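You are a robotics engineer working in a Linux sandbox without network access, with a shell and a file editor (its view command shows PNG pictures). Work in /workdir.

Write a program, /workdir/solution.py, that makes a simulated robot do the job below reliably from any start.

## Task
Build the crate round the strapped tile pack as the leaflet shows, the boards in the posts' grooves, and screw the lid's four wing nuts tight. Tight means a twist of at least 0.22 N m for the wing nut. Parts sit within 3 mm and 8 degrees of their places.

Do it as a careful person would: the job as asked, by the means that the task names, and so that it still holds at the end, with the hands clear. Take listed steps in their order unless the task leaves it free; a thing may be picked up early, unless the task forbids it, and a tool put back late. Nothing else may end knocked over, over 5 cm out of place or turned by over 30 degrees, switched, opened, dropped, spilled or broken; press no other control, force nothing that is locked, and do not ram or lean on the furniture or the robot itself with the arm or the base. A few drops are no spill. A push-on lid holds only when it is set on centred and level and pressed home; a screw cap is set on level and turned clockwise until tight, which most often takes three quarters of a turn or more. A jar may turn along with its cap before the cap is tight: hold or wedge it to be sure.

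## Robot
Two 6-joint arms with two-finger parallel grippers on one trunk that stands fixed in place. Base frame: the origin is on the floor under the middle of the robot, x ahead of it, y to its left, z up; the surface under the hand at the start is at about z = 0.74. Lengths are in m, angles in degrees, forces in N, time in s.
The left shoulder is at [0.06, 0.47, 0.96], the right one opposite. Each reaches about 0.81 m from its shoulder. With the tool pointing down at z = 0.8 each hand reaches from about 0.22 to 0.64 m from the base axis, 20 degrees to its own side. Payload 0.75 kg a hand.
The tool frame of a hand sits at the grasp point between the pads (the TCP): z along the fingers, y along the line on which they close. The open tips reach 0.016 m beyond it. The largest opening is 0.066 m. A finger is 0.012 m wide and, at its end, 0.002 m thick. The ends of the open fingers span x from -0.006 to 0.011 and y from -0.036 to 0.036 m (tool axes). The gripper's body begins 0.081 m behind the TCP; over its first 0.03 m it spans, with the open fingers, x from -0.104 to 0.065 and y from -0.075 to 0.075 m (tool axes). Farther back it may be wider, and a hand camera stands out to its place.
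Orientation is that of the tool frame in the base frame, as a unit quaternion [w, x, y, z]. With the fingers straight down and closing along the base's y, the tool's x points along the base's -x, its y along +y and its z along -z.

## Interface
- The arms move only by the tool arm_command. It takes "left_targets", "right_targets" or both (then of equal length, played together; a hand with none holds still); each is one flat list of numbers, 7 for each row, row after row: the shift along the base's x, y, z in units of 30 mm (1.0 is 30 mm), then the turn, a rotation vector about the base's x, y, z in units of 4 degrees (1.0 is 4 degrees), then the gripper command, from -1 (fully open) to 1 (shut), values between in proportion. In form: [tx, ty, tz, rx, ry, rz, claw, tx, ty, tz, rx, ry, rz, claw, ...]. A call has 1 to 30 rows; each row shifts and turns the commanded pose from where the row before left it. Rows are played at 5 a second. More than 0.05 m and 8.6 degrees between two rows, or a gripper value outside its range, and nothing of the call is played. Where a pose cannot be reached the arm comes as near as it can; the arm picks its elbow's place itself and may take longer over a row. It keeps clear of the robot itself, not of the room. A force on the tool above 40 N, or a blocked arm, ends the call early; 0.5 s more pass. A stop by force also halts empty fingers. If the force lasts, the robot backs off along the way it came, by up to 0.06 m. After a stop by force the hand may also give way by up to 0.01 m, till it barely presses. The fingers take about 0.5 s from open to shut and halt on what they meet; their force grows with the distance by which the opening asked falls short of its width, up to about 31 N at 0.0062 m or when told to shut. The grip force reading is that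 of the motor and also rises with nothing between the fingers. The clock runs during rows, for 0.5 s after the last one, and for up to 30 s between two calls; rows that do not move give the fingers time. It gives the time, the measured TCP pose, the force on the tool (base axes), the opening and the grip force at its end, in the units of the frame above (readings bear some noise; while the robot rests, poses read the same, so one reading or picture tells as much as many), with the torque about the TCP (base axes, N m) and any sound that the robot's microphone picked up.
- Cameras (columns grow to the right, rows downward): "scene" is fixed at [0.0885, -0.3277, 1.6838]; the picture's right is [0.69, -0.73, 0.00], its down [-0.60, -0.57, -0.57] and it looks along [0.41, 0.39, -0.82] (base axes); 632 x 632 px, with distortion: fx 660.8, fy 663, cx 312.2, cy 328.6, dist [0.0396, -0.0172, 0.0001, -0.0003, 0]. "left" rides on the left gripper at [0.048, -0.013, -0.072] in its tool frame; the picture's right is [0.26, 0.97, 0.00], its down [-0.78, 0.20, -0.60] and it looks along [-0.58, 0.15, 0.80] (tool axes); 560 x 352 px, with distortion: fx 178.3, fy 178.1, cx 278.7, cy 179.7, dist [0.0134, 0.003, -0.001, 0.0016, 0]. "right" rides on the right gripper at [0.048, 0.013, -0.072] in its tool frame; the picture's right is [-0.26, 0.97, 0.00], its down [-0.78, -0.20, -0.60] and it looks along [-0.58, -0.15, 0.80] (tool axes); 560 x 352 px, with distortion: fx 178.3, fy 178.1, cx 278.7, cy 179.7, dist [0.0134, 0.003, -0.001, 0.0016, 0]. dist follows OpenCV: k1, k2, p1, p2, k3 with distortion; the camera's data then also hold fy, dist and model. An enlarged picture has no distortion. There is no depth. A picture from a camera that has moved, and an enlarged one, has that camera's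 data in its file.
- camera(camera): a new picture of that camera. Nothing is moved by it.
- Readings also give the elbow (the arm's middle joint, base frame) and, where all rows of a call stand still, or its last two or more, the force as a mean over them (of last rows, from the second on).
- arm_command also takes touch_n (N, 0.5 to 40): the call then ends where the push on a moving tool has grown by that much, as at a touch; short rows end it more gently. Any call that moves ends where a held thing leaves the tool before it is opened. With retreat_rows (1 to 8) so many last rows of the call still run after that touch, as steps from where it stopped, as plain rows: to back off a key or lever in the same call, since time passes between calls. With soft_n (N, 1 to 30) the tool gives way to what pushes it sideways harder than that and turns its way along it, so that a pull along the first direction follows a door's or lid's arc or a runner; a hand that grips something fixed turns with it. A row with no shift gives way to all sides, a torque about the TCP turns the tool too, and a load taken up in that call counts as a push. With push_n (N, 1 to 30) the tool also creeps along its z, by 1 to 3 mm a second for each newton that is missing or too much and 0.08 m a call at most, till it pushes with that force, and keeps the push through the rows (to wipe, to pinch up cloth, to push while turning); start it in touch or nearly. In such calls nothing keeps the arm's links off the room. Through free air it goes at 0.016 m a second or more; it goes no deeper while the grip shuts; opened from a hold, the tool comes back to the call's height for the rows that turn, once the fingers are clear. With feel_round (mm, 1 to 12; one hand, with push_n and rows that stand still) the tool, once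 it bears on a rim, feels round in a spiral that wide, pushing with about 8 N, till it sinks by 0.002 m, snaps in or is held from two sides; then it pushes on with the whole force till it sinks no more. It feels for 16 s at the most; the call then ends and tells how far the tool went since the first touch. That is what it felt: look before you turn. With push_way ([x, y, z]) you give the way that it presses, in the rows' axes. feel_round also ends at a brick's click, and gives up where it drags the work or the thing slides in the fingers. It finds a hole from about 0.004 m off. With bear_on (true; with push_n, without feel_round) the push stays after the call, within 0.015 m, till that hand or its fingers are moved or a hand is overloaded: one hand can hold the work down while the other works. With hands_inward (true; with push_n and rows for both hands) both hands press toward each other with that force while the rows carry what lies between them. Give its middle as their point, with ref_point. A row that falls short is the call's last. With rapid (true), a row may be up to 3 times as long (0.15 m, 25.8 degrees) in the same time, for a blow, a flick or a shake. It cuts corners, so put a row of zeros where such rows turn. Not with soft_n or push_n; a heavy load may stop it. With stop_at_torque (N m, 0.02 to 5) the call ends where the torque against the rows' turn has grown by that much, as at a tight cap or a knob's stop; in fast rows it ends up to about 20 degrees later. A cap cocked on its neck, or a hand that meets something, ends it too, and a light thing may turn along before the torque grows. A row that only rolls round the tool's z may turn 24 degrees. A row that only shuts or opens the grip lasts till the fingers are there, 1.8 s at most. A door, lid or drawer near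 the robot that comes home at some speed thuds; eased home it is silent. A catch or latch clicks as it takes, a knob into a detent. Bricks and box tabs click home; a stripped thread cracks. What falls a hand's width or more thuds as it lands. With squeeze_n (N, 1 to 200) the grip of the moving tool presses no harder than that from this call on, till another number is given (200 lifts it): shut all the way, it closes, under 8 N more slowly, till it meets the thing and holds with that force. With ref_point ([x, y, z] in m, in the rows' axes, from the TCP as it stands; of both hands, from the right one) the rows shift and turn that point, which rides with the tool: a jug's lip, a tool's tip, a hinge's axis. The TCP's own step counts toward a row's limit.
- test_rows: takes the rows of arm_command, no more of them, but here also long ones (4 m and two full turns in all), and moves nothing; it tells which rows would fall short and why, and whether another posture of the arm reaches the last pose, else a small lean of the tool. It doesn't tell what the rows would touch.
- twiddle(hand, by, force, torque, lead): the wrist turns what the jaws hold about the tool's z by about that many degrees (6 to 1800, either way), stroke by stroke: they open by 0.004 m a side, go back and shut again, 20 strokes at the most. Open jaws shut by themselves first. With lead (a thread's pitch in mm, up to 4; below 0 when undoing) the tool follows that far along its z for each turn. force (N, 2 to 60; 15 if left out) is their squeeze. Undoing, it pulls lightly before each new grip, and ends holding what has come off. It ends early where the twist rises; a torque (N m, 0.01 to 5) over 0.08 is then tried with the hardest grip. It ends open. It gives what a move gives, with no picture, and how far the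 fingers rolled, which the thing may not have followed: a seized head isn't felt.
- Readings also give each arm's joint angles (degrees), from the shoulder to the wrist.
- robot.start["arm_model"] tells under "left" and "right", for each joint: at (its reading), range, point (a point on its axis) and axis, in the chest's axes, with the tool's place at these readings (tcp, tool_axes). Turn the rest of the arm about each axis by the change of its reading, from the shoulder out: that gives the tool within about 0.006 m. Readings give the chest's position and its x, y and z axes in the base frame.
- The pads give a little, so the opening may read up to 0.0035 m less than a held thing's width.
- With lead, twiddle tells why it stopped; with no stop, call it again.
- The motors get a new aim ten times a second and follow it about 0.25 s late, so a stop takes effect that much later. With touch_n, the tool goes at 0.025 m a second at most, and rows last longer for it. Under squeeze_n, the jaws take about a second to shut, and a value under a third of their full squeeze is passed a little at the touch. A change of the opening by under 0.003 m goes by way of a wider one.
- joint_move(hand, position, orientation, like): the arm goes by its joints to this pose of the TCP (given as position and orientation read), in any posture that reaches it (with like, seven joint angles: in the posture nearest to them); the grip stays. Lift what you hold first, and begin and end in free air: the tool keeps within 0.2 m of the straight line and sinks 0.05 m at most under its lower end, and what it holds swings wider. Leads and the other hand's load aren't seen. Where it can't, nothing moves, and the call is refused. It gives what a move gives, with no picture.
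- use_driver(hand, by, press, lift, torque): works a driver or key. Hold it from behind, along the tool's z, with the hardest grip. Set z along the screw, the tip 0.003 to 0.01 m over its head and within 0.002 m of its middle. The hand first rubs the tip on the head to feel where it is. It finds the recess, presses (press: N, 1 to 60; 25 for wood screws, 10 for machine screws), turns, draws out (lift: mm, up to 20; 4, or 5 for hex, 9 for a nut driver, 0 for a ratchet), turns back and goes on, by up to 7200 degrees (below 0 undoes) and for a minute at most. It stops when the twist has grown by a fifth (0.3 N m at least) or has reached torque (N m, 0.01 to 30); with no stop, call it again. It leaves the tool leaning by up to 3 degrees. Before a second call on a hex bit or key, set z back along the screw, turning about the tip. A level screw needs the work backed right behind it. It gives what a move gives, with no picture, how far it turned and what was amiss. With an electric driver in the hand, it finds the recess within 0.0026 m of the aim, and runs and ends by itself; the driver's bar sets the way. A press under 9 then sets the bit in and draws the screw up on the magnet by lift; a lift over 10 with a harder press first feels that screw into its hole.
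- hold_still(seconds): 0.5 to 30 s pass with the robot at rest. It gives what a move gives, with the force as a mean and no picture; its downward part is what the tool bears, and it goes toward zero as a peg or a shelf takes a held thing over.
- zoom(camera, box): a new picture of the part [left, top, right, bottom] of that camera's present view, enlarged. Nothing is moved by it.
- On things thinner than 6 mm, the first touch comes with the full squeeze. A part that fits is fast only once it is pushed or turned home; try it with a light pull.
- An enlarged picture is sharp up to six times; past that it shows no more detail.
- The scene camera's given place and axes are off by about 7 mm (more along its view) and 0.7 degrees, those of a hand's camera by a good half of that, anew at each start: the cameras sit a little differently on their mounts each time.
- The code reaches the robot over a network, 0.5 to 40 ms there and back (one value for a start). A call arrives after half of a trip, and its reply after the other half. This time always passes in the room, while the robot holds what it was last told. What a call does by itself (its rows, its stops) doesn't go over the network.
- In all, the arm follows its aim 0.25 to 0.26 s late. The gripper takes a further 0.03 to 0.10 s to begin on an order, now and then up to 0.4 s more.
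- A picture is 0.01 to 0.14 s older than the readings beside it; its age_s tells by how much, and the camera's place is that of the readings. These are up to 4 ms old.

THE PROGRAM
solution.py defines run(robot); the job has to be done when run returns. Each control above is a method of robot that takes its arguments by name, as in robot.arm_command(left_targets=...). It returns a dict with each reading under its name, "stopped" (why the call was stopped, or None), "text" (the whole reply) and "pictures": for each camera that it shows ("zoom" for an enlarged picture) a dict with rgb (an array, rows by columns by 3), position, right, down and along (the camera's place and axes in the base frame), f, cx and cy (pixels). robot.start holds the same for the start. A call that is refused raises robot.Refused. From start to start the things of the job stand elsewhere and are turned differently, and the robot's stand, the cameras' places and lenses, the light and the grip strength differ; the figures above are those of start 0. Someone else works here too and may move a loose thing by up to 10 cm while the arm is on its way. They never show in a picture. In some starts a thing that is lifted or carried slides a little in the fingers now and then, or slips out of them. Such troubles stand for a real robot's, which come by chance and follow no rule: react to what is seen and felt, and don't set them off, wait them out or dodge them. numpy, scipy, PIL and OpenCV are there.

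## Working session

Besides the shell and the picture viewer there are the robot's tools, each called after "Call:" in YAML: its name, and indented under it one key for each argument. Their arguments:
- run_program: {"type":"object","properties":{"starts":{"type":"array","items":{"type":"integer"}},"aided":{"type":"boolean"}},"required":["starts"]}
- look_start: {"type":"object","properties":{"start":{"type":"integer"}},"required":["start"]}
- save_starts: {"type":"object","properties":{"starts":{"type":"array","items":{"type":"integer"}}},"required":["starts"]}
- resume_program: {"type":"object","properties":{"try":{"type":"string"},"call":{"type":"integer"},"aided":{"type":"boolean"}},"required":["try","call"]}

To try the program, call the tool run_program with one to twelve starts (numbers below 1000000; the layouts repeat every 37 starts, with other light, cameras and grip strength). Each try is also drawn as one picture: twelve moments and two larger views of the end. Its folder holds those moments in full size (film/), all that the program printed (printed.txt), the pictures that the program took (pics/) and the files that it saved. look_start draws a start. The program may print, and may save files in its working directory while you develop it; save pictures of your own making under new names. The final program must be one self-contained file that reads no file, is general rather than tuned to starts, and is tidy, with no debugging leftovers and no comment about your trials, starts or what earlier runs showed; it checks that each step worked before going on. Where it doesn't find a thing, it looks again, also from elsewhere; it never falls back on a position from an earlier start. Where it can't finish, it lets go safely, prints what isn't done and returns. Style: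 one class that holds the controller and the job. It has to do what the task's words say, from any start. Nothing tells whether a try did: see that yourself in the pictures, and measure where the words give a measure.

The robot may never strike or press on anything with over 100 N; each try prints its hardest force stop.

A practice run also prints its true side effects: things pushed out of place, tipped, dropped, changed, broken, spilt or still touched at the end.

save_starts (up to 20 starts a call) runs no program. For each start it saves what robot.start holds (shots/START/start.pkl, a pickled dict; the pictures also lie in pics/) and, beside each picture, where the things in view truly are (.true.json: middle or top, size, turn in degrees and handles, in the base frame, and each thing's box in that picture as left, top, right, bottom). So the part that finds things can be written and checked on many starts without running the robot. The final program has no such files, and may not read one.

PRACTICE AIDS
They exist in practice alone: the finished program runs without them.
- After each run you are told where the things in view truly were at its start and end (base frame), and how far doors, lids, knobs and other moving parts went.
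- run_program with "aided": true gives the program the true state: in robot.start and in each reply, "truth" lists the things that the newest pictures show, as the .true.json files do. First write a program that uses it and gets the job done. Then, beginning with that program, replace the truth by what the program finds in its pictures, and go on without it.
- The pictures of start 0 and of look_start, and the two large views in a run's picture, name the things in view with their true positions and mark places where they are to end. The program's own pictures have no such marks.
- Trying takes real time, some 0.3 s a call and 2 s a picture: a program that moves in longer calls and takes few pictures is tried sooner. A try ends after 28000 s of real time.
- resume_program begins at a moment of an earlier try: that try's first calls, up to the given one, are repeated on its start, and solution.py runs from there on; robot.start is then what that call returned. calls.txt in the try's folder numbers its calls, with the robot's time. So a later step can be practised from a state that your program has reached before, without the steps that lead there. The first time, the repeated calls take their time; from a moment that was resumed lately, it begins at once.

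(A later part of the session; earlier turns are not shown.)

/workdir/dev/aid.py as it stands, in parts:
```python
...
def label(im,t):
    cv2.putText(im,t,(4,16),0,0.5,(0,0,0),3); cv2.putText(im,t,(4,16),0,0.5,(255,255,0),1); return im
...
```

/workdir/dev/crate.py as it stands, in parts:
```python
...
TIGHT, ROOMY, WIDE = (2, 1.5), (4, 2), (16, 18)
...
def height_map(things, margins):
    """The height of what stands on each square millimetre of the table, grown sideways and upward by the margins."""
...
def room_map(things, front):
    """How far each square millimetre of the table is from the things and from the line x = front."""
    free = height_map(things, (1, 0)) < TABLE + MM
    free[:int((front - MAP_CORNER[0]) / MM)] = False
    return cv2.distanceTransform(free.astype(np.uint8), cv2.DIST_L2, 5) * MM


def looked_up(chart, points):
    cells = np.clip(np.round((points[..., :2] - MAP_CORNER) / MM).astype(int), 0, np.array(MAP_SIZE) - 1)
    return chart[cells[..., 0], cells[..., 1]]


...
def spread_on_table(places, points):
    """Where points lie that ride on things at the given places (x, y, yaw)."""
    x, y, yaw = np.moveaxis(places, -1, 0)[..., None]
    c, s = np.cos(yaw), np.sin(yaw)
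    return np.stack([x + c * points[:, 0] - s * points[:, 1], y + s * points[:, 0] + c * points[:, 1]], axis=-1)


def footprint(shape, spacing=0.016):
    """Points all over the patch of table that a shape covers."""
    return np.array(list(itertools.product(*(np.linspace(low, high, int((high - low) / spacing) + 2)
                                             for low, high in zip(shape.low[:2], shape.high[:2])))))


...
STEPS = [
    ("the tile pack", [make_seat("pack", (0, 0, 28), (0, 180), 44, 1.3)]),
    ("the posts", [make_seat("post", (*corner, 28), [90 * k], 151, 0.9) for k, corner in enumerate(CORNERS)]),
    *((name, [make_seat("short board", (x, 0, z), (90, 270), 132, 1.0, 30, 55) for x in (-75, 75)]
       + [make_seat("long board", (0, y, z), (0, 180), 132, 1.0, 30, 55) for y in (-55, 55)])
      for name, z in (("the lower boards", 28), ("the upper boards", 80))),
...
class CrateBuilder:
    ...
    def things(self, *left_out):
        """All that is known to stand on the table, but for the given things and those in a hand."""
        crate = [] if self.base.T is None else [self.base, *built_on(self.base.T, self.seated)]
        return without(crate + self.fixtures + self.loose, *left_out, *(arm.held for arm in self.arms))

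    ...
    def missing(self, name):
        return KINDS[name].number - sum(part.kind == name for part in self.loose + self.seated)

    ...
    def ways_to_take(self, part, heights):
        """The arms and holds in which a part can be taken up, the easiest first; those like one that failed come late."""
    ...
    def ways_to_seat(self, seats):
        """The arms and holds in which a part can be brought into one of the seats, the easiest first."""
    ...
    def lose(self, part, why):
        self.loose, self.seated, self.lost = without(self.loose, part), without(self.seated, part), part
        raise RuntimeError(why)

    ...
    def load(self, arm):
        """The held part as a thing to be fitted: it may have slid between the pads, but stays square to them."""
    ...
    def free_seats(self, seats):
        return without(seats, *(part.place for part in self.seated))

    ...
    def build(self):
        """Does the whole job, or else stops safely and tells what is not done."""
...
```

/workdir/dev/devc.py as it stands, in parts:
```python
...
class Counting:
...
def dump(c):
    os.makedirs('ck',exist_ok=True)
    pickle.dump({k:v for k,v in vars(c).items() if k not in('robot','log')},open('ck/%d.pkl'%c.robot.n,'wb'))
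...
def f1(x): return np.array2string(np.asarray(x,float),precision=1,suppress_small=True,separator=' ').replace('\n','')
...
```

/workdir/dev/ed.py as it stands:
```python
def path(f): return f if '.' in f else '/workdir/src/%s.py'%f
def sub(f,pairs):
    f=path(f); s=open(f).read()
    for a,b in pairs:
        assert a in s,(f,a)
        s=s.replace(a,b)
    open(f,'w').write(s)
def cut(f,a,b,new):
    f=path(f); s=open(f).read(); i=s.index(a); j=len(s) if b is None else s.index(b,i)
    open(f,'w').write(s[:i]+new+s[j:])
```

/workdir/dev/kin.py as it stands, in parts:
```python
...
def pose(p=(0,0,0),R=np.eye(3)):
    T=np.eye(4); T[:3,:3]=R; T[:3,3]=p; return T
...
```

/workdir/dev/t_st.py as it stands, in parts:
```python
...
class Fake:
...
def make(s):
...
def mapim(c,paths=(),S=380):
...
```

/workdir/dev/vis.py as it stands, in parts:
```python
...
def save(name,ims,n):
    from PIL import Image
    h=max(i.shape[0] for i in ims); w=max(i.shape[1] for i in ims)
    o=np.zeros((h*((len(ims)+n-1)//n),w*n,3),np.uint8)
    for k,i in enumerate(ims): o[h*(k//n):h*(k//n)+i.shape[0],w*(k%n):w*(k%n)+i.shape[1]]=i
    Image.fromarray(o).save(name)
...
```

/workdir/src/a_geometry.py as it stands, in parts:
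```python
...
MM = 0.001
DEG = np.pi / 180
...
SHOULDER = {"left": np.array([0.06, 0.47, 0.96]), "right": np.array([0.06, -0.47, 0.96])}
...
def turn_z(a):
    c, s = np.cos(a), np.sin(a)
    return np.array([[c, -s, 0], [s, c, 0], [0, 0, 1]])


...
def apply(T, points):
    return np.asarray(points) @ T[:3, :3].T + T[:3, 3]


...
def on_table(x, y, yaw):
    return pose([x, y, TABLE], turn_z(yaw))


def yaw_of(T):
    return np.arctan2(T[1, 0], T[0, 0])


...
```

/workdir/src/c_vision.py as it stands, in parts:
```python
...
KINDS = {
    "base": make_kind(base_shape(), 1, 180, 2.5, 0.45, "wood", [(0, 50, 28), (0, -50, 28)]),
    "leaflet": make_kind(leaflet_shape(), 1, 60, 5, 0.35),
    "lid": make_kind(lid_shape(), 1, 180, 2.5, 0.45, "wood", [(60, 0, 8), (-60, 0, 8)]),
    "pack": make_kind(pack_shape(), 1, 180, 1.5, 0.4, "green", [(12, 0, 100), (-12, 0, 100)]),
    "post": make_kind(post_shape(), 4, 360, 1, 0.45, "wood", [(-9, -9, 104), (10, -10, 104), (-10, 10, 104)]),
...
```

```bash
cd /workdir/dev; cat > dry2.py <<'E'
"""dry runs with set-down noise and one thing moved by someone else: python3 dry2.py seeds..."""
from dry import *
import dry
class Dry2(Dry):
    def set_down(c,arm,T):
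        part=arm.held; super().set_down(arm,T)
        part.T=part.T@pose(np.r_[c.rng.normal(0,2,2),0]*MM,turn_z(c.rng.normal(0,3)*DEG))
    def grasp(c,arm,part,hold):
        if part is c.victim:
            c.victim=None; room=room_map(c.things(part),c.front); near=lambda T:min(np.hypot(*(T[:2,3]-s[:2])) for s in SHOULDER.values())
            for _ in range(200):
                T=pose(c.rng.uniform(0.03,0.1)*turn_z(c.rng.uniform(0,7))[0])@part.T@pose(R=turn_z(c.rng.uniform(-0.4,0.4)))
                if looked_up(room,apply(T,footprint(part.shape))).min()>0.015 and near(T)<max(0.66,near(part.T)) and T[1,3]>-0.57:
                    part.T=T; c.out.append('MOVED:'+part.kind); c.lose(part,'moved')
        return super().grasp(arm,part,hold)
    def search(c): c.loose.append(c.lost); c.lost=None
def one(s):
    rng=np.random.default_rng(s); c=make(s%37); c.__class__=Dry2; c.out=[]; c.minq=99; c.minroom=1; c.rng=rng
    for k,r in (('lid',0.13),('post',0.05),('short board',0.07),('nut',0.05)):
      while c.missing(k):
        T=on_table(rng.uniform(c.front+0.04,0.66),rng.uniform(-0.52,-0.02),rng.uniform(0,6))
        if np.hypot(*(T[:2,3]-SHOULDER['right'][:2]))<0.68 and looked_up(room_map(c.things(),c.front),T[:3,3])>r: c.loose.append(Record(kind=k,shape=KINDS[k].shape,T=T))
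    for p in c.loose+[c.base]: p.T=p.T@pose(np.r_[rng.normal(0,1,2),0]*MM)
    c.front+=rng.uniform(-0.03,0.015)
    kind=rng.choice(['nut','nut','lid','lid','pack','post']); c.victim=rng.choice([p for p in c.loose if p.kind==kind])
    t=time.time(); c.build(); tr=[o for o in c.out if 'TROUBLE' in o and 'moved' not in o]
    short='%d(%d) n%d minq %.0f room %.0f %.0fs relays %d'%(s,s%37,len(c.seated),c.minq,c.minroom/MM,time.time()-t,sum(o[:2]=='r:' for o in c.out))
    if len(c.seated)<18: pickle.dump({k:v for k,v in vars(c).items() if k!='robot'},open('/tmp/fail%d.pkl'%s,'wb'))
    return short+(' '+' '.join(o for o in c.out if 'moved' not in o)[-700:] if tr or os.environ.get('V') else '')
if __name__=='__main__':
    import multiprocessing as mp
    with mp.Pool(2) as p:
        for o in p.imap(one,map(int,sys.argv[1:])): print(o,flush=True)
E
time OMP_NUM_THREADS=1 python3 dry2.py $(seq 0 73) > dry2_a.txt 2>&1; grep -c n18 dry2_a.txt; grep "TROUBLE\|Not done\|Error" dry2_a.txt | cut -c1-600
```

```text
72
0(0) n18 minq 41 room 13 12s relays 6 r:poL0 paL0 poL0 poL0 poL0 poL20 shL10 shL20 loL0 loL0 r:shR0 shL0 shL-10 loL0 loL30(t41) liR-30 TROUBLE[matmul: Input operand 1 has a mismatch in its core dimension 0, with gufunc signature (n?,k),(k,m?)->(n?,m?) (size 3 is different from 2) ['fill_seat', 'pick', 'grasp', 'apply']] liR30(q41) r:nuR0 nuL0 r:nuR0 nuL0 r:nuR0 nuL0 r:nuR0 nuL0
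1(1) n18 minq 38 room 10 12s relays 7 paL0 poL0 poL0 poL0 poL10 TROUBLE[matmul: Input operand 1 has a mismatch in its core dimension 0, with gufunc signature (n?,k),(k,m?)->(n?,m?) (size 3 is different from 2) ['fill_seat', 'pick', 'grasp', 'apply']] poL10 shL10 r:shR0 shL0 loL0 loL0 r:shR0 shL0 r:shR0 shL0 loL0 loL0 liR50(q38) r:nuR0 nuL0 r:nuR0 nuL0 r:nuR0 nuL0 r:nuR0 nuL0
2(2) n18 minq 39 room 7 13s relays 8 r:poL0 r:poL0 TROUBLE[matmul: Input operand 1 has a mismatch in its core dimension 0, with gufunc signature (n?,k),(k,m?)->(n?,m?) (size 3 is different from 2) ['relay', 'pick', 'grasp', 'apply']] r:poL0 paL10 poL0 poL0 poL0 r:poL-10 poR0 shR0 r:shR20 shL10 loL0 loL0 shR0 r:shR20 shL10 loL0 loL10 liR10 nuR0 nuR0 r:nuR0^ nuL0 r:nuR10^ nuL0
3(3) n18 minq 39 room 14 11s relays 9 r:nuR0 r:poL0 paL20 poL0 poL0 poL30 r:poL40 poR10 shR0 r:shR-20(s38) shL10 loL0 loL-10 shR0 r:shR20 shL10 loL0 loL10 liR10(as) nuR0 nuR0 r:nuR0^ TROUBLE[matmul: Input operand 1 has a mismatch in its core dimension 0, with gufunc signature (n?,k),(k,m?)->(n?,m?) (size 3 is different from 2) ['fill_seat', 'within_grasp', 'relay', 'pick', 'grasp', 'apply']] r:nuR0^ nuL0 r:nuR10^ r:nuL10 nuL0
4(4) n18 minq 42 room 26 15s relays 11 r:poL0 TROUBLE[matmul: Input operand 1 has a mismatch in its core dimension 0, with gufunc signature (n?,k),(k,m?)->(n?,m?) (size 3 is different from 2) ['relay', 'pick', 'grasp', 'apply']] r:poL0 r:poL20 paL0 poL0 poL0 poL0 poL30 r:shR0 shL0 r:shR0 shL0 loL0 loL0 r:shR0 shL0 r:shR0 shL0 loL0 loL0(as) liR40 r:nuR20^ nuL0 r:nuR20^ nuL0 r:nuR20^ nuL0 r:nuR20^ nuL0
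5(5) n18 minq 42 room 18 14s relays 10 r:poL0 r:nuR0 paL30 poL0 poL0 poL20 r:poL30 poR20 shR0 r:shR-50 shL0 loL0 loL-20 shR0 r:shR20 shL20 loL30(t41) loL10(as) liR10 nuR0 nuR0 r:nuR0^ TROUBLE[matmul: Input operand 1 has a mismatch in its core dimension 0, with gufunc signature (n?,k),(k,m?)->(n?,m?) (size 3 is different from 2) ['fill_seat', 'within_grasp', 'relay', 'pick', 'grasp', 'apply']] r:nuR0^ r:nuL10 nuL0 r:nuR0^ r:nuL10 nuL0
6(6) n18 minq 40 room 10 12s relays 2 paL10 poL0 poL10 r:poL20 poL10 poL40(t40) shR0 shR10 loL0 loL-20(q41) shR0 shR10 loL0 loL30 liR20 nuR0 nuR0 TROUBLE[matmul: Input operand 1 has a mismatch in its core dimension 0, with gufunc signature (n?,k),(k,m?)->(n?,m?) (size 3 is different from 2) ['fill_seat', 'pick', 'grasp', 'apply']] nuR0 nuR0 r:nuR0^ nuL0
7(7) n18 minq 42 room 9 13s relays 9 r:poL0 r:poL0 r:shR0 paL10 poL0 poL0 poL10 r:poL30 poR0 shR0 r:shR20 shL0 loL0 loL0 shR0 r:shR20 shL0 loL0 loL0 liR10 TROUBLE[matmul: Input operand 1 has a mismatch in its core dimension 0, with gufunc signature (n?,k),(k,m?)->(n?,m?) (size 3 is different from 2) ['fill_seat', 'pick', 'grasp', 'apply']] liR10 nuR0 nuR0 r:nuR10^ nuL0 r:nuR20^ r:nuL0 nuL0
8(8) n18 minq 42 room 9 15s relays 5 paL10 poL0 poL0 poL0 r:poL30 poR10 shR0 r:shR0 shL10 loL0 loL0 shR0 r:shR0 shL20 loL0 loL0(as) liR10 nuR0 nuR0 TROUBLE[matmul: Input operand 1 has a mismatch in its core dimension 0, with gufunc signature (n?,k),(k,m?)->(n?,m?) (size 3 is different from 2) ['fill_seat', 'pick', 'grasp', 'apply']] nuR0 r:nuR0^ nuL0 r:nuR0^ nuL0
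9(9) n18 minq 40 room 13 12s relays 3 r:poR0 r:shR0 paL10 poL0 poR0 poL0 poL30 shR0 shR10 loL0 loL-20(q41) shR0 shR10 loL0 loL20(q40) liR0 nuR0 nuR0 nuR0 TROUBLE[matmul: Input operand 1 has a mismatch in its core dimension 0, with gufunc signature (n?,k),(k,m?)->(n?,m?) (size 3 is different from 2) ['fill_seat', 'pick', 'grasp', 'apply']] nuR0 r:nuR10^ nuL0
10(10) n18 minq 38 room 12 11s relays 2 paL20 TROUBLE[matmul: Input operand 1 has a mismatch in its core dimension 0, with gufunc signature (n?,k),(k,m?)->(n?,m?) (size 3 is different from 2) ['fill_seat', 'pick', 'grasp', 'apply']] paL-20 poL0 poL0 poL-20 r:poL40 poR0 shR0 shR30 loL0 loL-10 shR0 shR-20(q41) loL0 loL10 liR10 nuR0 nuR0 nuR0(q40) r:nuR10^ nuL0
11(11) n18 minq 42 room 11 12s relays 6 paL10 TROUBLE[matmul: Input operand 1 has a mismatch in its core dimension 0, with gufunc signature (n?,k),(k,m?)->(n?,m?) (size 3 is different from 2) ['fill_seat', 'pick', 'grasp', 'apply']] paL10 poL0 poL0 poL20 r:poL50 poR0 shR0 r:shR20 shL0 loL0 loL0 shR0 r:shR-20 shL0 loL0 loL0 liR0 nuR0 nuR0 r:nuR0^ nuL0 r:nuR0^ r:nuL0 nuL0
12(12) n18 minq 42 room 18 12s relays 6 r:shR0 paL0 TROUBLE[matmul: Input operand 1 has a mismatch in its core dimension 0, with gufunc signature (n?,k),(k,m?)->(n?,m?) (size 3 is different from 2) ['fill_seat', 'pick', 'grasp', 'apply']] paL0 poL0 poL0 poL10 poL30 shR0 r:shR10 shL0 loL0 loL0 shR0 r:shR10 shL0 loL0 loL0 liR10 nuR0 nuR0 r:nuR0^ r:nuL0 nuL0 r:nuR0^ nuL0
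13(13) n18 minq 42 room 15 11s relays 4 r:shR0 paL10 TROUBLE[matmul: Input operand 1 has a mismatch in its core dimension 0, with gufunc signature (n?,k),(k,m?)->(n?,m?) (size 3 is different from 2) ['fill_seat', 'pick', 'grasp', 'apply']] paL10 poL0 poL0 poL0 r:poL30 poR0 shR0 shR10 loL0 loL-10 shR0 shR10 loL0 loL10 liR0 nuR0 nuR0 r:nuR10^ nuL0 r:nuR10^ nuL0
14(14) n18 minq 42 room 15 12s relays 4 paL0 poL0 poL0 poL0 TROUBLE[matmul: Input operand 1 has a mismatch in its core dimension 0, with gufunc signature (n?,k),(k,m?)->(n?,m?) (size 3 is different from 2) ['fill_seat', 'pick', 'grasp', 'apply']] poL0 poL0 shL20 shR20 loL0 loL0 shR20 r:shR0 shL0 loL0 loL0 liR30 nuR0 r:nuR0 nuL0 r:nuR-10 nuL0 r:nuR40 nuL0
15(15) n18 minq 41 room 22 12s relays 2 paL20 poL0 poL0 poL10 r:poL10 poR-20 shR0 shR10 loL0 loL-30 shR0 shR10 loL0 loL30 liR0 nuR0 nuR0 nuR0 TROUBLE[matmul: Input operand 1 has a mismatch in its core dimension 0, with gufunc signature (n?,k),(k,m?)->(n?,m?) (size 3 is different from 2) ['fill_seat', 'pick', 'grasp', 'apply']] nuR0 r:nuR0^ nuL0
16(16) n18 minq 42 room 9 13s relays 8 r:nuL0 paL0 poL0 poL0 TROUBLE[matmul: Input operand 1 has a mismatch in its core dimension 0, with gufunc signature (n?,k),(k,m?)->(n?,m?) (size 3 is different from 2) ['fill_seat', 'pick', 'grasp', 'apply']] poL0 poL0 poL0 shL10 r:shR0 shL0 loL0 loL0 r:shR0 shL0 r:shR0 shL0 loL0 loL0 r:liR0 liL30 nuL0 r:nuR0 nuL0 r:nuR0 nuL0 r:nuR30^ nuL0
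17(17) n18 minq 42 room 9 12s relays 6 r:nuR10 paL20 poR0 poL0 poL0 r:poL0 poR0 shR0 r:shR0 shL0 loL0 loL-20 shR0 r:shR0 shL0 loL0 loL20 liR0 TROUBLE[matmul: Input operand 1 has a mismatch in its core dimension 0, with gufunc signature (n?,k),(k,m?)->(n?,m?) (size 3 is different from 2) ['fill_seat', 'pick', 'grasp', 'apply']] liR0 nuR0 nuR0 r:nuR10^ nuL0 r:nuR30^ nuL0
18(18) n18 minq 42 room 12 13s relays 5 paL20 poL0 poL0 TROUBLE[matmul: Input operand 1 has a mismatch in its core dimension 0, with gufunc signature (n?,k),(k,m?)->(n?,m?) (size 3 is different from 2) ['fill_seat', 'pick', 'grasp', 'apply']] poL0 poL20 poL30 shR0 r:shR10 shL10 loL0 loL-10 shR0 r:shR10 shL10 loL0 loL10 liR0 nuR0 nuR0 r:nuR0^ nuL0 r:nuR0^ r:nuL0 nuL0
19(19) n18 minq 40 room 26 13s relays 7 r:poL0 paL20 poL0 poL0 poL10(q40) r:poL30 poR10 shR0 r:shR20 shL10 loL0 loL-10 shR0 r:shR20 shL10 loL0 loL10 liR0 TROUBLE[matmul: Input operand 1 has a mismatch in its core dimension 0, with gufunc signature (n?,k),(k,m?)->(n?,m?) (size 3 is different from 2) ['fill_seat', 'pick', 'grasp', 'apply']] liR0 nuR0 nuR0 r:nuR0^ nuL0 r:nuR0^ r:nuL10 nuL0
20(20) n18 minq 41 room 10 12s relays 4 r:poL0 paL20 poL0 poL0 r:poL10 poR20 r:poL-40 poR10 shR0 shR20 loL0 loL-10 shR0 shR20 loL0 loL10 liR10 TROUBLE[matmul: Input operand 1 has a mismatch in its core dimension 0, with gufunc signature (n?,k),(k,m?)->(n?,m?) (size 3 is different from 2) ['fill_seat', 'pick', 'grasp', 'apply']] liR-30 nuR0 nuR0 nuR0 r:nuR0^ nuL0
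21(21) n18 minq 40 room 10 12s relays 5 r:poL0 r:poR0 r:shR0 paL10 TROUBLE[matmul: Input operand 1 has a mismatch in its core dimension 0, with gufunc signature (n?,k),(k,m?)->(n?,m?) (size 3 is different from 2) ['fill_seat', 'pick', 'grasp', 'apply']] paL10 poL0 poL0 poR0 poL0 shR0 shR10 loL0 loL-10 shR0 shR10 loL20 loL30 liR0(q42) nuR0 nuR0 r:nuR0^ nuL0 r:nuR10^ nuL0
22(22) n18 minq 37 room 29 13s relays 4 paL20 poL0 poL0 poL20 r:poL50 poR10 shR0 shR40(q41) loL0 loL-10 shR0 shR40(q41) loL20(t42) loL20(as) liR0 TROUBLE[matmul: Input operand 1 has a mismatch in its core dimension 0, with gufunc signature (n?,k),(k,m?)->(n?,m?) (size 3 is different from 2) ['fill_seat', 'pick', 'grasp', 'apply']] liR10 nuR0 nuR0 r:nuR0^ nuL0 r:nuR0^ r:nuL10 nuL0
23(23) n18 minq 42 room 12 13s relays 9 paL0 poL0 poL0 poL0 TROUBLE[matmul: Input operand 1 has a mismatch in its core dimension 0, with gufunc signature (n?,k),(k,m?)->(n?,m?) (size 3 is different from 2) ['fill_seat', 'pick', 'grasp', 'apply']] poL0 r:poR0 poL0 shL10 r:shR0 shL0 loL0 loL0 r:shR0 shL0 r:shR0 shL0 loL0 loL0 r:liR0 liL30 r:nuR0 nuL0 r:nuR0 nuL0 r:nuR0 nuL0 r:nuR0 nuL0
24(24) n18 minq 42 room 8 12s relays 6 paL10 poL0 poL0 TROUBLE[matmul: Input operand 1 has a mismatch in its core dimension 0, with gufunc signature (n?,k),(k,m?)->(n?,m?) (size 3 is different from 2) ['fill_seat', 'pick', 'grasp', 'apply']] poL0 poL10 r:poL20 poR20 shR0 r:shR20 shL10 loL0 loL-10 shR0 r:shR40 shL0 loL0 loL10 liR10 nuR0 nuR0 r:nuR0^ nuL0 r:nuR20^ r:nuL0 nuL0
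25(25) n18 minq 35 room 9 12s relays 4 r:nuR0 paL20 poL0 poL10 poL30 TROUBLE[matmul: Input operand 1 has a mismatch in its core dimension 0, with gufunc signature (n?,k),(k,m?)->(n?,m?) (size 3 is different from 2) ['fill_seat', 'pick', 'grasp', 'apply']] poL-20(q39) r:poL40(as) poR20 shR0 shR40(q40) loL0 loL-20 shR0 shR40(q40) loL0 loL20 liR20(as) nuR0 nuR0 r:nuR0^ nuL0 r:nuR0^ nuL0
26(26) n18 minq 38 room 14 12s relays 6 r:poL0 r:poL0 r:nuR0 paL20 poL0 poL0 poL30 r:poL0 poR20 shR0 shR10(q42) loL0 loL-10 shR0 shR10(q42) loL0 loL10 liR0 TROUBLE[matmul: Input operand 1 has a mismatch in its core dimension 0, with gufunc signature (n?,k),(k,m?)->(n?,m?) (size 3 is different from 2) ['fill_seat', 'pick', 'grasp', 'apply']] liR0 nuR0 nuR0 nuR0 r:nuR10^ r:nuL-10 nuL0
27(27) n18 minq 40 room 19 11s relays 2 paL20 poL0 TROUBLE[matmul: Input operand 1 has a mismatch in its core dimension 0, with gufunc signature (n?,k),(k,m?)->(n?,m?) (size 3 is different from 2) ['fill_seat', 'pick', 'grasp', 'apply']] poL0 poL10 poL10 poR10 shR0 shR10 loL0 loL-20 shR0 shR10 loL0 loL20 liR0 nuR0 nuR0 r:nuR10 nuR0 r:nuR30^ nuL0
28(28) n18 minq 42 room 14 12s relays 6 r:poL0 paL20 TROUBLE[matmul: Input operand 1 has a mismatch in its core dimension 0, with gufunc signature (n?,k),(k,m?)->(n?,m?) (size 3 is different from 2) ['fill_seat', 'pick', 'grasp', 'apply']] paL-10 poL0 poL0 poL10 r:poL-20 poR0 shR0 r:shR20 shL10 loL0 loL-10 shR0 r:shR30 shL10 loL0 loL10 liR10 nuR0 nuR0 r:nuR0^ nuL0 r:nuR0^ nuL0
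29(29) n18 minq 42 room 25 12s relays 9 r:nuR0 r:paL0 paR0 poL10 r:poL0 poR0 r:poL0 poR0 poR-20 shR0 shR0 r:loL0 loR0 r:loL0 loR0 shR0 shR10 r:loL0 loR0 r:loL0 loR0 liR0 TROUBLE[matmul: Input operand 1 has a mismatch in its core dimension 0, with gufunc signature (n?,k),(k,m?)->(n?,m?) (size 3 is different from 2) ['fill_seat', 'pick', 'grasp', 'apply']] liR0 nuR0 nuR0 nuR0 r:nuR20 nuR0
30(30) n18 minq 41 room 9 12s relays 5 r:poL0 r:poL0 paL20 poL0 poL0 poL20 r:poL20 poR20 shR0 shR40 loL0 loL-20 shR0 shR40 loL30 loL30(as) liR0 TROUBLE[matmul: Input operand 1 has a mismatch in its core dimension 0, with gufunc signature (n?,k),(k,m?)->(n?,m?) (size 3 is different from 2) ['fill_seat', 'pick', 'grasp', 'apply']] liR0 nuR0 nuR0 r:nuR0^ nuL0 r:nuR20^ nuL0
31(31) n18 minq 42 room 19 12s relays 7 r:poL0 r:poR0 paL20 poR0 poL0 poL0 poL30 shR0 r:shR20 shL10 loL0 loL-10 shR0 r:shR20 shL-10 loL0 loL10 liR10 nuR0 nuR0 TROUBLE[matmul: Input operand 1 has a mismatch in its core dimension 0, with gufunc signature (n?,k),(k,m?)->(n?,m?) (size 3 is different from 2) ['fill_seat', 'pick', 'grasp', 'apply']] nuR0 r:nuR0^ nuL0 r:nuR0^ r:nuL0 nuL0
32(32) n18 minq 42 room 10 14s relays 7 r:nuR0 r:poR0 r:poL0 paL20 poL0 poL0 poR0 poL30 shR0 r:shR20 shL10 loL-20 loL-30 shR0 r:shR20 shL10 loL30(as) loL30(as) liR10 TROUBLE[matmul: Input operand 1 has a mismatch in its core dimension 0, with gufunc signature (n?,k),(k,m?)->(n?,m?) (size 3 is different from 2) ['fill_seat', 'pick', 'grasp', 'apply']] liR10 nuR0 nuR0 r:nuR0^ nuL0 r:nuR0^ nuL0
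33(33) n18 minq 42 room 10 12s relays 8 r:poR0 r:poL0 r:shR0 paL10 poL0 poR0 poL0 poL10 shR0 r:shR20 shL0 loL0 loL0 shR0 r:shR20 shL0 loL0 loL0 liR0 TROUBLE[matmul: Input operand 1 has a mismatch in its core dimension 0, with gufunc signature (n?,k),(k,m?)->(n?,m?) (size 3 is different from 2) ['fill_seat', 'pick', 'grasp', 'apply']] liR0 nuR0 nuR0 r:nuR-10^ nuL0 r:nuR10^ r:nuL0 nuL0
34(34) n18 minq 38 room 9 11s relays 6 r:poL0 r:poL0 r:shR0 paL20 TROUBLE[matmul: Input operand 1 has a mismatch in its core dimension 0, with gufunc signature (n?,k),(k,m?)->(n?,m?) (size 3 is different from 2) ['fill_seat', 'pick', 'grasp', 'apply']] paL10 poL0 poL0 poL10 r:poL0 poR30(t40) shR0 shR10 loL0 loL-20 shR0 shR10 loL0 loL20 liR10 nuR0 nuR0 r:nuR0^ nuL0 r:nuR0^ nuL0
35(35) n18 minq 41 room 7 12s relays 7 r:nuL10 paL10 poL0 poL0 poL0 r:poL20 poR0 shR0 r:shR0 shL10 loL0 loL0(q41) shR0 r:shR0 shL20 loL0 loL10 liR10 nuL0 nuR0 r:nuR10 TROUBLE[matmul: Input operand 1 has a mismatch in its core dimension 0, with gufunc signature (n?,k),(k,m?)->(n?,m?) (size 3 is different from 2) ['fill_seat', 'within_grasp', 'relay', 'pick', 'grasp', 'apply']] r:nuR-10 nuR0 r:nuR30^ nuL0
36(36) n6 minq 42 room 30 7s relays 2 r:poL0 paL30 poL0 poL10 poL30 r:poL40 poR-20 shR0 TROUBLE[there is no way to bring the next part into reach ['fill_seat', 'within_grasp', 'relay']] TROUBLE[there is no way to bring the next part into reach ['fill_seat', 'within_grasp', 'relay']] TROUBLE[there is no way to bring the next part into reach ['fill_seat', 'within_grasp', 'relay']] TROUBLE[there is no way to bring the next part into reach ['fill_seat', 'within_grasp', 'relay']] TROUBLE[there is no way to bring the next part into reach ['fill_seat', 'within_grasp', 'relay']]
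37(0) n18 minq 42 room 14 12s relays 6 r:poL0 paL0 poL0 poL0 poL0 poL20 shL10 shL20 loL0 loL0 r:shR0 shL0 shR20 loL0 loL30(t41) liR30 TROUBLE[matmul: Input operand 1 has a mismatch in its core dimension 0, with gufunc signature (n?,k),(k,m?)->(n?,m?) (size 3 is different from 2) ['fill_seat', 'pick', 'grasp', 'apply']] liR-30 r:nuR0 nuL0 r:nuR0 nuL0 r:nuR0 nuL0 r:nuR10 nuL0
38(1) n17 minq 38 room 19 13s relays 8 t from 2) ['fill_seat', 'pick', 'grasp', 'apply']] liR50(q38) r:nuR0 nuL0 r:nuR0 TROUBLE[there is no way to bring the next part into reach ['fill_seat', 'within_grasp', 'relay']] r:nuR0 nuL0 r:nuR20 r:nuL0 nuL0 TROUBLE[there is no way to bring the next part into reach ['fill_seat', 'within_grasp', 'relay']] TROUBLE[there is no way to bring the next part into reach ['fill_seat', 'within_grasp', 'relay']] TROUBLE[there is no way to bring the next part into reach ['fill_seat', 'within_grasp', 'relay']] TROUBLE[there is no way to bring the next part into reac
39(2) n18 minq 39 room 7 13s relays 8 r:poL0 r:poL0 paL10 poL0 poL0 poL0 poL30 shR0 r:shR20 shL10 loL0 loL0 shR0 r:shR20 shL10 loL0 loL10 liR10 nuR0 nuR0 r:nuR10^ TROUBLE[matmul: Input operand 1 has a mismatch in its core dimension 0, with gufunc signature (n?,k),(k,m?)->(n?,m?) (size 3 is different from 2) ['fill_seat', 'within_grasp', 'relay', 'pick', 'grasp', 'apply']] r:nuR10^ nuL0 r:nuR10^ r:nuL10 nuL0
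40(3) n18 minq 41 room 20 11s relays 8 r:nuR0 r:poL0 paL20 poL0 poL0 poL30 r:poL40 poR20 shR0 r:shR-30 shL10 loL0 loL-10 shR0 r:shR20 shL10(t41) loL0 loL20 liR10(as) TROUBLE[matmul: Input operand 1 has a mismatch in its core dimension 0, with gufunc signature (n?,k),(k,m?)->(n?,m?) (size 3 is different from 2) ['fill_seat', 'pick', 'grasp', 'apply']] liR-10(as) nuR0 nuR0 r:nuR0^ r:nuL10 nuL0 r:nuR0^ nuL0
41(4) n18 minq 42 room 24 13s relays 11 r:poL0 r:poL20 paL0 poL0 poL0 poL0 poL30 r:shR0 shL0 r:shR0 shL0 loL0 loL0 r:shR0 shL0 r:shR0 shL0 loL0 loL0(as) liR40 r:nuR20^ nuL0 r:nuR20^ nuL0 r:nuR20^ TROUBLE[matmul: Input operand 1 has a mismatch in its core dimension 0, with gufunc signature (n?,k),(k,m?)->(n?,m?) (size 3 is different from 2) ['fill_seat', 'within_grasp', 'relay', 'pick', 'grasp', 'apply']] r:nuR-20^ nuL0 r:nuR20^ nuL0
42(5) n18 minq 41 room 17 12s relays 7 r:poL0 r:nuR0 paL30 TROUBLE[matmul: Input operand 1 has a mismatch in its core dimension 0, with gufunc signature (n?,k),(k,m?)->(n?,m?) (size 3 is different from 2) ['fill_seat', 'pick', 'grasp', 'apply']] paL-30 poL0 poL0 poL20 r:poL30 poR20 shR0 r:shR-40 shL-10 loL0 loL-20 shR0 r:shR20 shL30 loL30(t41) loL10(as) liR10 nuR0 nuR0 r:nuR0^ nuL0 r:nuR0^ nuL0
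43(6) n18 minq 40 room 19 10s relays 2 paL10 poL0 poL10 r:poL20 poL10 poL40(t40) shR0 shR10 loL0 loL-20(q40) shR0 shR10 loL0 loL30 liR20(t42) nuR0 nuR0 TROUBLE[matmul: Input operand 1 has a mismatch in its core dimension 0, with gufunc signature (n?,k),(k,m?)->(n?,m?) (size 3 is different from 2) ['fill_seat', 'pick', 'grasp', 'apply']] nuR0 nuR0 r:nuR10^ nuL0
44(7) n18 minq 43 room 9 12s relays 9 r:poL0 r:poL0 r:shR0 paL10 poL0 poL0 poL10 r:poL30 TROUBLE[matmul: Input operand 1 has a mismatch in its core dimension 0, with gufunc signature (n?,k),(k,m?)->(n?,m?) (size 3 is different from 2) ['fill_seat', 'within_grasp', 'relay', 'pick', 'grasp', 'apply']] r:poL-30 poR0 shR0 r:shR30 shL0 loL0 loL0 shR0 r:shR30 shL0 loL0 loL0 liR10 nuR0 nuR0 r:nuR10^ nuL0 r:nuR10^ nuL0
45(8) n18 minq 42 room 9 13s relays 6 paL10 TROUBLE[matmul: Input operand 1 has a mismatch in its core dimension 0, with gufunc signature (n?,k),(k,m?)->(n?,m?) (size 3 is different from 2) ['fill_seat', 'pick', 'grasp', 'apply']] paL10 poL0 poL0 poL0 r:poL30 poR10 shR0 r:shR0 r:shR0 shL10 loL0 loL0 shR0 r:shR0 shL20 loL0 loL0(as) liR10 nuR0 nuR0 r:nuR0^ nuL0 r:nuR0^ nuL0
46(9) n18 minq 42 room 14 11s relays 4 r:poR0 r:shR0 paL10 poL0 poR0 poL0 poL30 shR0 shR10 loL0 loL-20 shR0 shR10 loL0 loL20(q42) liR0 nuR0 nuR0 nuR0 r:nuR0^ TROUBLE[matmul: Input operand 1 has a mismatch in its core dimension 0, with gufunc signature (n?,k),(k,m?)->(n?,m?) (size 3 is different from 2) ['fill_seat', 'within_grasp', 'relay', 'pick', 'grasp', 'apply']] r:nuR0^ nuL0
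47(10) n18 minq 37 room 22 10s relays 3 paL20 poL0 poL0 poL-20 r:poR60 poR0 shR0 shR30 loL0 loL-10 shR0 shR-20(q41) loL0 loL10 liR10 nuR0 nuR0 nuR0(q40) r:nuR0^ TROUBLE[matmul: Input operand 1 has a mismatch in its core dimension 0, with gufunc signature (n?,k),(k,m?)->(n?,m?) (size 3 is different from 2) ['fill_seat', 'within_grasp', 'relay', 'pick', 'grasp', 'apply']] r:nuR-20^ nuL0
48(11) n18 minq 42 room 9 12s relays 5 paL10 TROUBLE[matmul: Input operand 1 has a mismatch in its core dimension 0, with gufunc signature (n?,k),(k,m?)->(n?,m?) (size 3 is different from 2) ['fill_seat', 'pick', 'grasp', 'apply']] paL10 poL0 poL0 poL20 r:poL40(as) poR0 shR0 r:shR20 shL0 loL0 loL0 shR0 r:shR-20 shL0 loL0 loL0 liR0 nuR0 nuR0 r:nuR0^ nuL0 r:nuR10^ nuL0
49(12) n18 minq 42 room 11 12s relays 6 paL0 poL0 poL0 poL10 r:poL20 TROUBLE[matmul: Input operand 1 has a mismatch in its core dimension 0, with gufunc signature (n?,k),(k,m?)->(n?,m?) (size 3 is different from 2) ['fill_seat', 'within_grasp', 'relay', 'pick', 'grasp', 'apply']] r:poL20 poR10 shR0 r:shR10 shL0 loL0 loL0 shR0 r:shR10 shL0 loL0 loL0 liR10 nuR0 nuR0 r:nuR0^ nuL0 r:nuR40(as) nuL0
50(13) n18 minq 42 room 14 10s relays 4 r:shR0 paL10 poL0 poL0 poL0 r:poL20 poR20 shR0 shR10 loL0 loL-10 shR0 shR10 loL0 loL10 liR0 TROUBLE[matmul: Input operand 1 has a mismatch in its core dimension 0, with gufunc signature (n?,k),(k,m?)->(n?,m?) (size 3 is different from 2) ['fill_seat', 'pick', 'grasp', 'apply']] liR0 nuR0 nuR0 r:nuR10^ nuL0 r:nuR10^ nuL0
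51(14) n18 minq 42 room 15 11s relays 4 paL0 poL0 TROUBLE[matmul: Input operand 1 has a mismatch in its core dimension 0, with gufunc signature (n?,k),(k,m?)->(n?,m?) (size 3 is different from 2) ['fill_seat', 'pick', 'grasp', 'apply']] poL0 poL0 poL0 poL0 shR20 shL20 loL0 loL0 shR20 r:shR0 shL0 loL0 loL0 liR30 nuR0 r:nuR0 nuL0 r:nuR10^ nuL0 r:nuR40 nuL0
52(15) n18 minq 41 room 18 10s relays 2 paL10 TROUBLE[matmul: Input operand 1 has a mismatch in its core dimension 0, with gufunc signature (n?,k),(k,m?)->(n?,m?) (size 3 is different from 2) ['fill_seat', 'pick', 'grasp', 'apply']] paL10 poL0 poL0 poL10 r:poL10 poR-20 shR0 shR10 loL0 loL-30 shR0 shR10 loL0 loL30 liR0 nuR0 nuR0 nuR0 r:nuR0^ nuL0
53(16) n18 minq 42 room 12 12s relays 10 r:nuL0 paL0 poL0 poL0 poL0 poL0 r:shR0 shL0 r:shR0 shL0 loL0 loL0 r:shR0 shL0 r:shR0 shL0 loL0 loL0 r:liR0 TROUBLE[matmul: Input operand 1 has a mismatch in its core dimension 0, with gufunc signature (n?,k),(k,m?)->(n?,m?) (size 3 is different from 2) ['fill_seat', 'within_grasp', 'relay', 'pick', 'grasp', 'apply']] r:liR0 liL30 nuL0 r:nuR0 nuL0 r:nuR0 nuL0 r:nuR0 nuL0
54(17) n18 minq 42 room 20 10s relays 5 paL20 poR0 poL0 poL0 r:poL0 poR0 shR0 r:shR0 shL0 loL0 loL-20 shR0 r:shR0 shL0 loL0 loL20 liR0 TROUBLE[matmul: Input operand 1 has a mismatch in its core dimension 0, with gufunc signature (n?,k),(k,m?)->(n?,m?) (size 3 is different from 2) ['fill_seat', 'pick', 'grasp', 'apply']] liR0 nuR0 nuR0 r:nuR0^ nuL0 r:nuR20^ nuL0
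55(18) n18 minq 42 room 20 11s relays 5 paL20 poL0 TROUBLE[matmul: Input operand 1 has a mismatch in its core dimension 0, with gufunc signature (n?,k),(k,m?)->(n?,m?) (size 3 is different from 2) ['fill_seat', 'pick', 'grasp', 'apply']] poL0 poL0 poL20 poL30 shR0 r:shR20 shL0 loL0 loL-10 shR0 r:shR20 shL10 loL0 loL10 liR0 nuR0 r:nuR20 nuR0 r:nuR20^ nuL0 r:nuR30^ nuL0
56(19) n18 minq 41 room 23 12s relays 8 r:poL0 paL20 poL0 poL0 poL10(q41) r:poL20 poR20 shR0 r:shR10 shL10 loL0 loL-10 shR0 r:shR10 r:shR10 shL10 loL0 loL10 liR0 nuR0 nuR0 r:nuR0^ nuL0 r:nuR0^ TROUBLE[matmul: Input operand 1 has a mismatch in its core dimension 0, with gufunc signature (n?,k),(k,m?)->(n?,m?) (size 3 is different from 2) ['fill_seat', 'within_grasp', 'relay', 'pick', 'grasp', 'apply']] r:nuR0^ nuL0
57(20) n18 minq 39 room 17 11s relays 3 r:poL0 paL20 poL0 poL0 poL10 r:poL40(t41) poR0 shR0 shR10 loL0 loL-30 shR0 shR10 loL0 loL30 liR10 TROUBLE[matmul: Input operand 1 has a mismatch in its core dimension 0, with gufunc signature (n?,k),(k,m?)->(n?,m?) (size 3 is different from 2) ['fill_seat', 'pick', 'grasp', 'apply']] liR-30 nuR0 nuR0 nuR0 r:nuR0^ nuL0
58(21) n18 minq 41 room 8 11s relays 8 r:poL0 r:poR0 paL10 poL0 poR0 poL0 poL30 shR0 r:shR30 shL20 loL0(t41) loL-10 shR0 r:shR30 shL20(t41) loL20 loL30 liR10 TROUBLE[matmul: Input operand 1 has a mismatch in its core dimension 0, with gufunc signature (n?,k),(k,m?)->(n?,m?) (size 3 is different from 2) ['fill_seat', 'pick', 'grasp', 'apply']] liR10 nuR0 nuR0 r:nuR0^ r:nuL10 nuL0 r:nuR20^ r:nuL0 nuL0
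59(22) n18 minq 38 room 12 12s relays 4 paL20 poL0 poL0 poL20 r:poL50 poR10 shR0 shR40(q41) loL0 loL-20 shR0 shR40(q41) loL20 loL20(as) liR10 nuR0 nuR0 r:nuR0^ nuL0 r:nuR0^ TROUBLE[matmul: Input operand 1 has a mismatch in its core dimension 0, with gufunc signature (n?,k),(k,m?)->(n?,m?) (size 3 is different from 2) ['fill_seat', 'within_grasp', 'relay', 'pick', 'grasp', 'apply']] r:nuR0^ nuL0
60(23) n18 minq 42 room 11 12s relays 10 paL0 poL0 poL0 poL0 r:poR0 poL0 shL10 r:shR0 shL0 loL0 loL0 r:shR0 shL0 r:shR0 shL0 loL0 loL0 r:liR0 liL30 r:nuR0 nuL0 r:nuR0 nuL0 r:nuR10 nuL0 r:nuR0 TROUBLE[matmul: Input operand 1 has a mismatch in its core dimension 0, with gufunc signature (n?,k),(k,m?)->(n?,m?) (size 3 is different from 2) ['fill_seat', 'within_grasp', 'relay', 'pick', 'grasp', 'apply']] r:nuR10 nuL0
61(24) n18 minq 42 room 8 11s relays 6 paL10 poL0 poL0 poL10 r:poL20 poR20 shR0 r:shR20 shL0 loL0 loL0 shR0 r:shR40 shL0 loL0 loL0 liR10 TROUBLE[matmul: Input operand 1 has a mismatch in its core dimension 0, with gufunc signature (n?,k),(k,m?)->(n?,m?) (size 3 is different from 2) ['fill_seat', 'pick', 'grasp', 'apply']] liR-10 nuR0 nuR0 r:nuR0^ r:nuL10 nuL0 r:nuR20^ nuL0
62(25) n18 minq 39 room 10 11s relays 5 r:nuR0 paL20 TROUBLE[matmul: Input operand 1 has a mismatch in its core dimension 0, with gufunc signature (n?,k),(k,m?)->(n?,m?) (size 3 is different from 2) ['fill_seat', 'pick', 'grasp', 'apply']] paL-20 poL0 poL10 poL30 r:poL40(as) poR10 shR0 shR40 loL0 loL-20 shR0 shR40 loL0 loL20 liR20(as) nuR0 nuR0 r:nuR0^ r:nuL10 nuL0 r:nuR0^ nuL0
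63(26) n18 minq 38 room 14 11s relays 5 r:poL0 r:poL0 paL20 poL0 poL0 poL30 r:poL0 poR20 shR0 shR10(q42) loL0 loL-10 shR0 shR10(q42) loL0 loL10 liR0 nuR0 nuR0 nuR0 r:nuR20^ TROUBLE[matmul: Input operand 1 has a mismatch in its core dimension 0, with gufunc signature (n?,k),(k,m?)->(n?,m?) (size 3 is different from 2) ['fill_seat', 'within_grasp', 'relay', 'pick', 'grasp', 'apply']] r:nuR-10^ nuL0
64(27) n18 minq 40 room 19 10s relays 2 paL20 poL0 poL10 TROUBLE[matmul: Input operand 1 has a mismatch in its core dimension 0, with gufunc signature (n?,k),(k,m?)->(n?,m?) (size 3 is different from 2) ['fill_seat', 'pick', 'grasp', 'apply']] poR10 poL10 r:poL-20 poR0 shR0 shR10 loL0 loL-20 shR0 shR10 loL0 loL20 liR0 nuR0 nuR0 nuR0 r:nuR10^ nuL0
65(28) n18 minq 42 room 9 11s relays 7 r:poL0 paL20 poL0 poL0 poL10 r:poL-20 TROUBLE[matmul: Input operand 1 has a mismatch in its core dimension 0, with gufunc signature (n?,k),(k,m?)->(n?,m?) (size 3 is different from 2) ['fill_seat', 'within_grasp', 'relay', 'pick', 'grasp', 'apply']] r:poL-20 poR0 shR0 r:shR20 shL10 loL0 loL-10 shR0 r:shR20 shL10 loL0 loL10 liR0 nuR0 nuR0 r:nuR0^ nuL0 r:nuR10^ nuL0
66(29) n18 minq 42 room 28 11s relays 10 r:paL0 paR0 poL10 r:poL0 TROUBLE[matmul: Input operand 1 has a mismatch in its core dimension 0, with gufunc signature (n?,k),(k,m?)->(n?,m?) (size 3 is different from 2) ['fill_seat', 'within_grasp', 'relay', 'pick', 'grasp', 'apply']] r:poL0 poR0 r:poL0 poR0 poR-20 shR0 shR0 r:loL0 loR0 r:loL0 loR0 shR0 shR10 r:loL0 loR0 r:loL0 loR0 liR0 nuR0 nuR0 r:nuR20 nuR0 r:nuR30 nuR0
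67(30) n18 minq 40 room 9 13s relays 8 r:poL0 r:poL0 r:nuR0 TROUBLE[matmul: Input operand 1 has a mismatch in its core dimension 0, with gufunc signature (n?,k),(k,m?)->(n?,m?) (size 3 is different from 2) ['relay', 'pick', 'grasp', 'apply']] r:nuR0 paL20 poL0 poL0 poL20 r:poL30 poR10 shR0 shR40 loL0 loL-20 shR0 shR40 loL30 loL30(as) liR0 nuR0 nuR0 r:nuR0^ r:nuL0 nuL0 r:nuR20^ nuL0
68(31) n18 minq 41 room 12 12s relays 6 r:poL0 r:poR0 paL20 poR0 poL0 poL0 poL30 shR0 r:shR10 shL0(t41) loL0 loL-10 shR0 r:shR10 shL20 loL0 loL10 liR10 nuR0 nuR0 TROUBLE[matmul: Input operand 1 has a mismatch in its core dimension 0, with gufunc signature (n?,k),(k,m?)->(n?,m?) (size 3 is different from 2) ['fill_seat', 'pick', 'grasp', 'apply']] nuR0 r:nuR0^ nuL0 r:nuR20^ nuL0
69(32) n18 minq 42 room 19 15s relays 11 r:nuR0 r:poR0 paL30 poL0 poL0 poR0 r:poL20 poR20 shR0 r:shR30 shL10 loL-20 r:loL30(t42) loL0 shR0 r:shR30 shL10 loL40(as) loL40(as) liR10 nuR0 nuR0 r:nuR0^ TROUBLE[matmul: Input operand 1 has a mismatch in its core dimension 0, with gufunc signature (n?,k),(k,m?)->(n?,m?) (size 3 is different from 2) ['fill_seat', 'within_grasp', 'relay', 'pick', 'grasp', 'apply']] r:nuR0^ r:nuL10 nuL0 r:nuR0^ r:nuL0 nuL0
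70(33) n18 minq 42 room 10 14s relays 9 r:poR0 r:poL0 r:shR0 paL10 poL0 poL0 poR0 poL20 shR0 r:shR10 shL0 loL0 loL0 shR0 r:shR20 shL0 loL0 loL0 liR0 nuR0 nuR0 r:nuR-10^ nuL0 r:nuR40 TROUBLE[matmul: Input operand 1 has a mismatch in its core dimension 0, with gufunc signature (n?,k),(k,m?)->(n?,m?) (size 3 is different from 2) ['fill_seat', 'within_grasp', 'relay', 'pick', 'grasp', 'apply']] r:nuR-40 r:nuL10 nuL0
71(34) n18 minq 42 room 10 12s relays 9 r:poL0 r:poL0 r:shR0 paL20 poL0 poL0 poL10 r:poL20 poR20 shR0 r:shR30 shL10 loL0 loL-10 shR0 r:shR30 shL20 loL0 loL10 liR10 TROUBLE[matmul: Input operand 1 has a mismatch in its core dimension 0, with gufunc signature (n?,k),(k,m?)->(n?,m?) (size 3 is different from 2) ['fill_seat', 'pick', 'grasp', 'apply']] liR-10 nuR0 nuR0 r:nuR10^ r:nuL0 nuL0 r:nuR10^ nuL0
72(35) n18 minq 42 room 7 12s relays 5 r:nuL10 paL10 poL0 poL0 poL0 r:poL20 poR0 shR0 r:shR0 shL10 loL0 loL0 shR0 r:shR0 shL30 loL0 loL10 liR10 TROUBLE[matmul: Input operand 1 has a mismatch in its core dimension 0, with gufunc signature (n?,k),(k,m?)->(n?,m?) (size 3 is different from 2) ['fill_seat', 'pick', 'grasp', 'apply']] liR10 nuL0 nuR0 nuR0 r:nuR0^ nuL0
73(36) n18 minq 33 room 12 13s relays 12 r:poL0 r:poL0 r:loL0 paL30 TROUBLE[matmul: Input operand 1 has a mismatch in its core dimension 0, with gufunc signature (n?,k),(k,m?)->(n?,m?) (size 3 is different from 2) ['fill_seat', 'pick', 'grasp', 'apply']] paL-30 poL0 poL0 poL0 poL0 r:shR0 shL0 r:shR0 shL0 loL0 loL-20(t40) r:shR0 shL0 r:shR0 shL0 loL0(as) loL10(as) r:liR20 liL20 r:nuR0 nuL0 r:nuR0 nuL0 r:nuR0 nuL0 r:nuR10 nuL0
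Not done: the lower boards, the upper boards, the lid, the wing nuts, because there is no way to bring the next part into reach.
Not done: the wing nuts, because there is no way to bring the next part into reach.
real	7m34.794s
user	14m46.037s
sys	0m3.635s
```

```bash
cd /workdir/dev; python3 - <<'E'
from ed import *
sub('dry2.py',[("apply(T,footprint(part.shape))","spread_on_table(np.array([*T[:2,3],yaw_of(T)]),footprint(part.shape))"),("[-700:]","[-260:]")])
E
cat > t_f.py <<'E'
from dry2 import *
def get(s):
    c=Dry2.__new__(Dry2); vars(c).update(pickle.load(open('/tmp/fail%d.pkl'%s,'rb'))); c.robot=Counting(Fake())
    for p in c.seated: p.place=p.place and min((s for _,ss in STEPS for s in ss if s.kind==p.kind),key=lambda s:np.linalg.norm((s.poses[0]-p.seat)[:3,3]))
    return c
if __name__=='__main__':
  ims=[]
  for s in map(int,sys.argv[1:]):
    c=get(s); seats=next(c.free_seats(ss) for _,ss in STEPS if c.free_seats(ss)); seats=[x for x in seats if x.kind==seats[0].kind]
    parts=[p for p in c.loose if p.kind==seats[0].kind]; puts=c.ways_to_seat(seats)
    print(s,'front %.3f'%c.front,'base',f1(c.base.T[:2,3]/MM),seats[0].kind,'puts',[(p.arm.hand[0],p.hold.tilt,round(p.cost,1)) for p in puts[:6]])
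    for p in parts: print('  ',f1(p.T[:3,3]/MM),[[(w.arm.hand[0],w.hold.tilt,round(w.cost,1)) for w in c.ways_to_take(p,height_map(c.things(),m))[:2]] for m in (ROOMY,TIGHT)])
    ims.append(label(mapim(c),str(s)))
  save('a.png',ims,2)
E
python3 t_f.py 36 38
```

```text
36 front 0.333 base [395.8   3. ] short board puts [('l', 0, np.float64(2.2)), ('l', 0, np.float64(2.2)), ('l', 0, np.float64(2.2)), ('l', 0, np.float64(2.2)), ('l', 10, np.float64(2.7)), ('l', 10, np.float64(2.7))]
   [ 458. -309.  748.] [[('r', 0, np.float64(0.0)), ('r', 0, np.float64(0.0))], [('r', 0, np.float64(0.0)), ('r', 0, np.float64(0.0))]]
   [ 453.4 -266.8  748. ] [[('r', 0, np.float64(0.0)), ('r', 0, np.float64(0.0))], [('r', 0, np.float64(0.0)), ('r', 0, np.float64(0.0))]]
   [ 449.3 -228.6  748. ] [[('r', 0, np.float64(0.0)), ('r', 0, np.float64(0.0))], [('r', 0, np.float64(0.0)), ('r', 0, np.float64(0.0))]]
38 front 0.170 base [323.9 136.9] nut puts [('l', 0, np.float64(0.0)), ('l', 0, np.float64(0.0)), ('l', 0, np.float64(0.0)), ('l', 0, np.float64(0.0)), ('l', 0, np.float64(0.0)), ('l', 0, np.float64(0.0))]
   [221.3 -25.  740. ] [[], [('l', 0, np.float64(0.0)), ('r', 0, np.float64(0.0))]]
```

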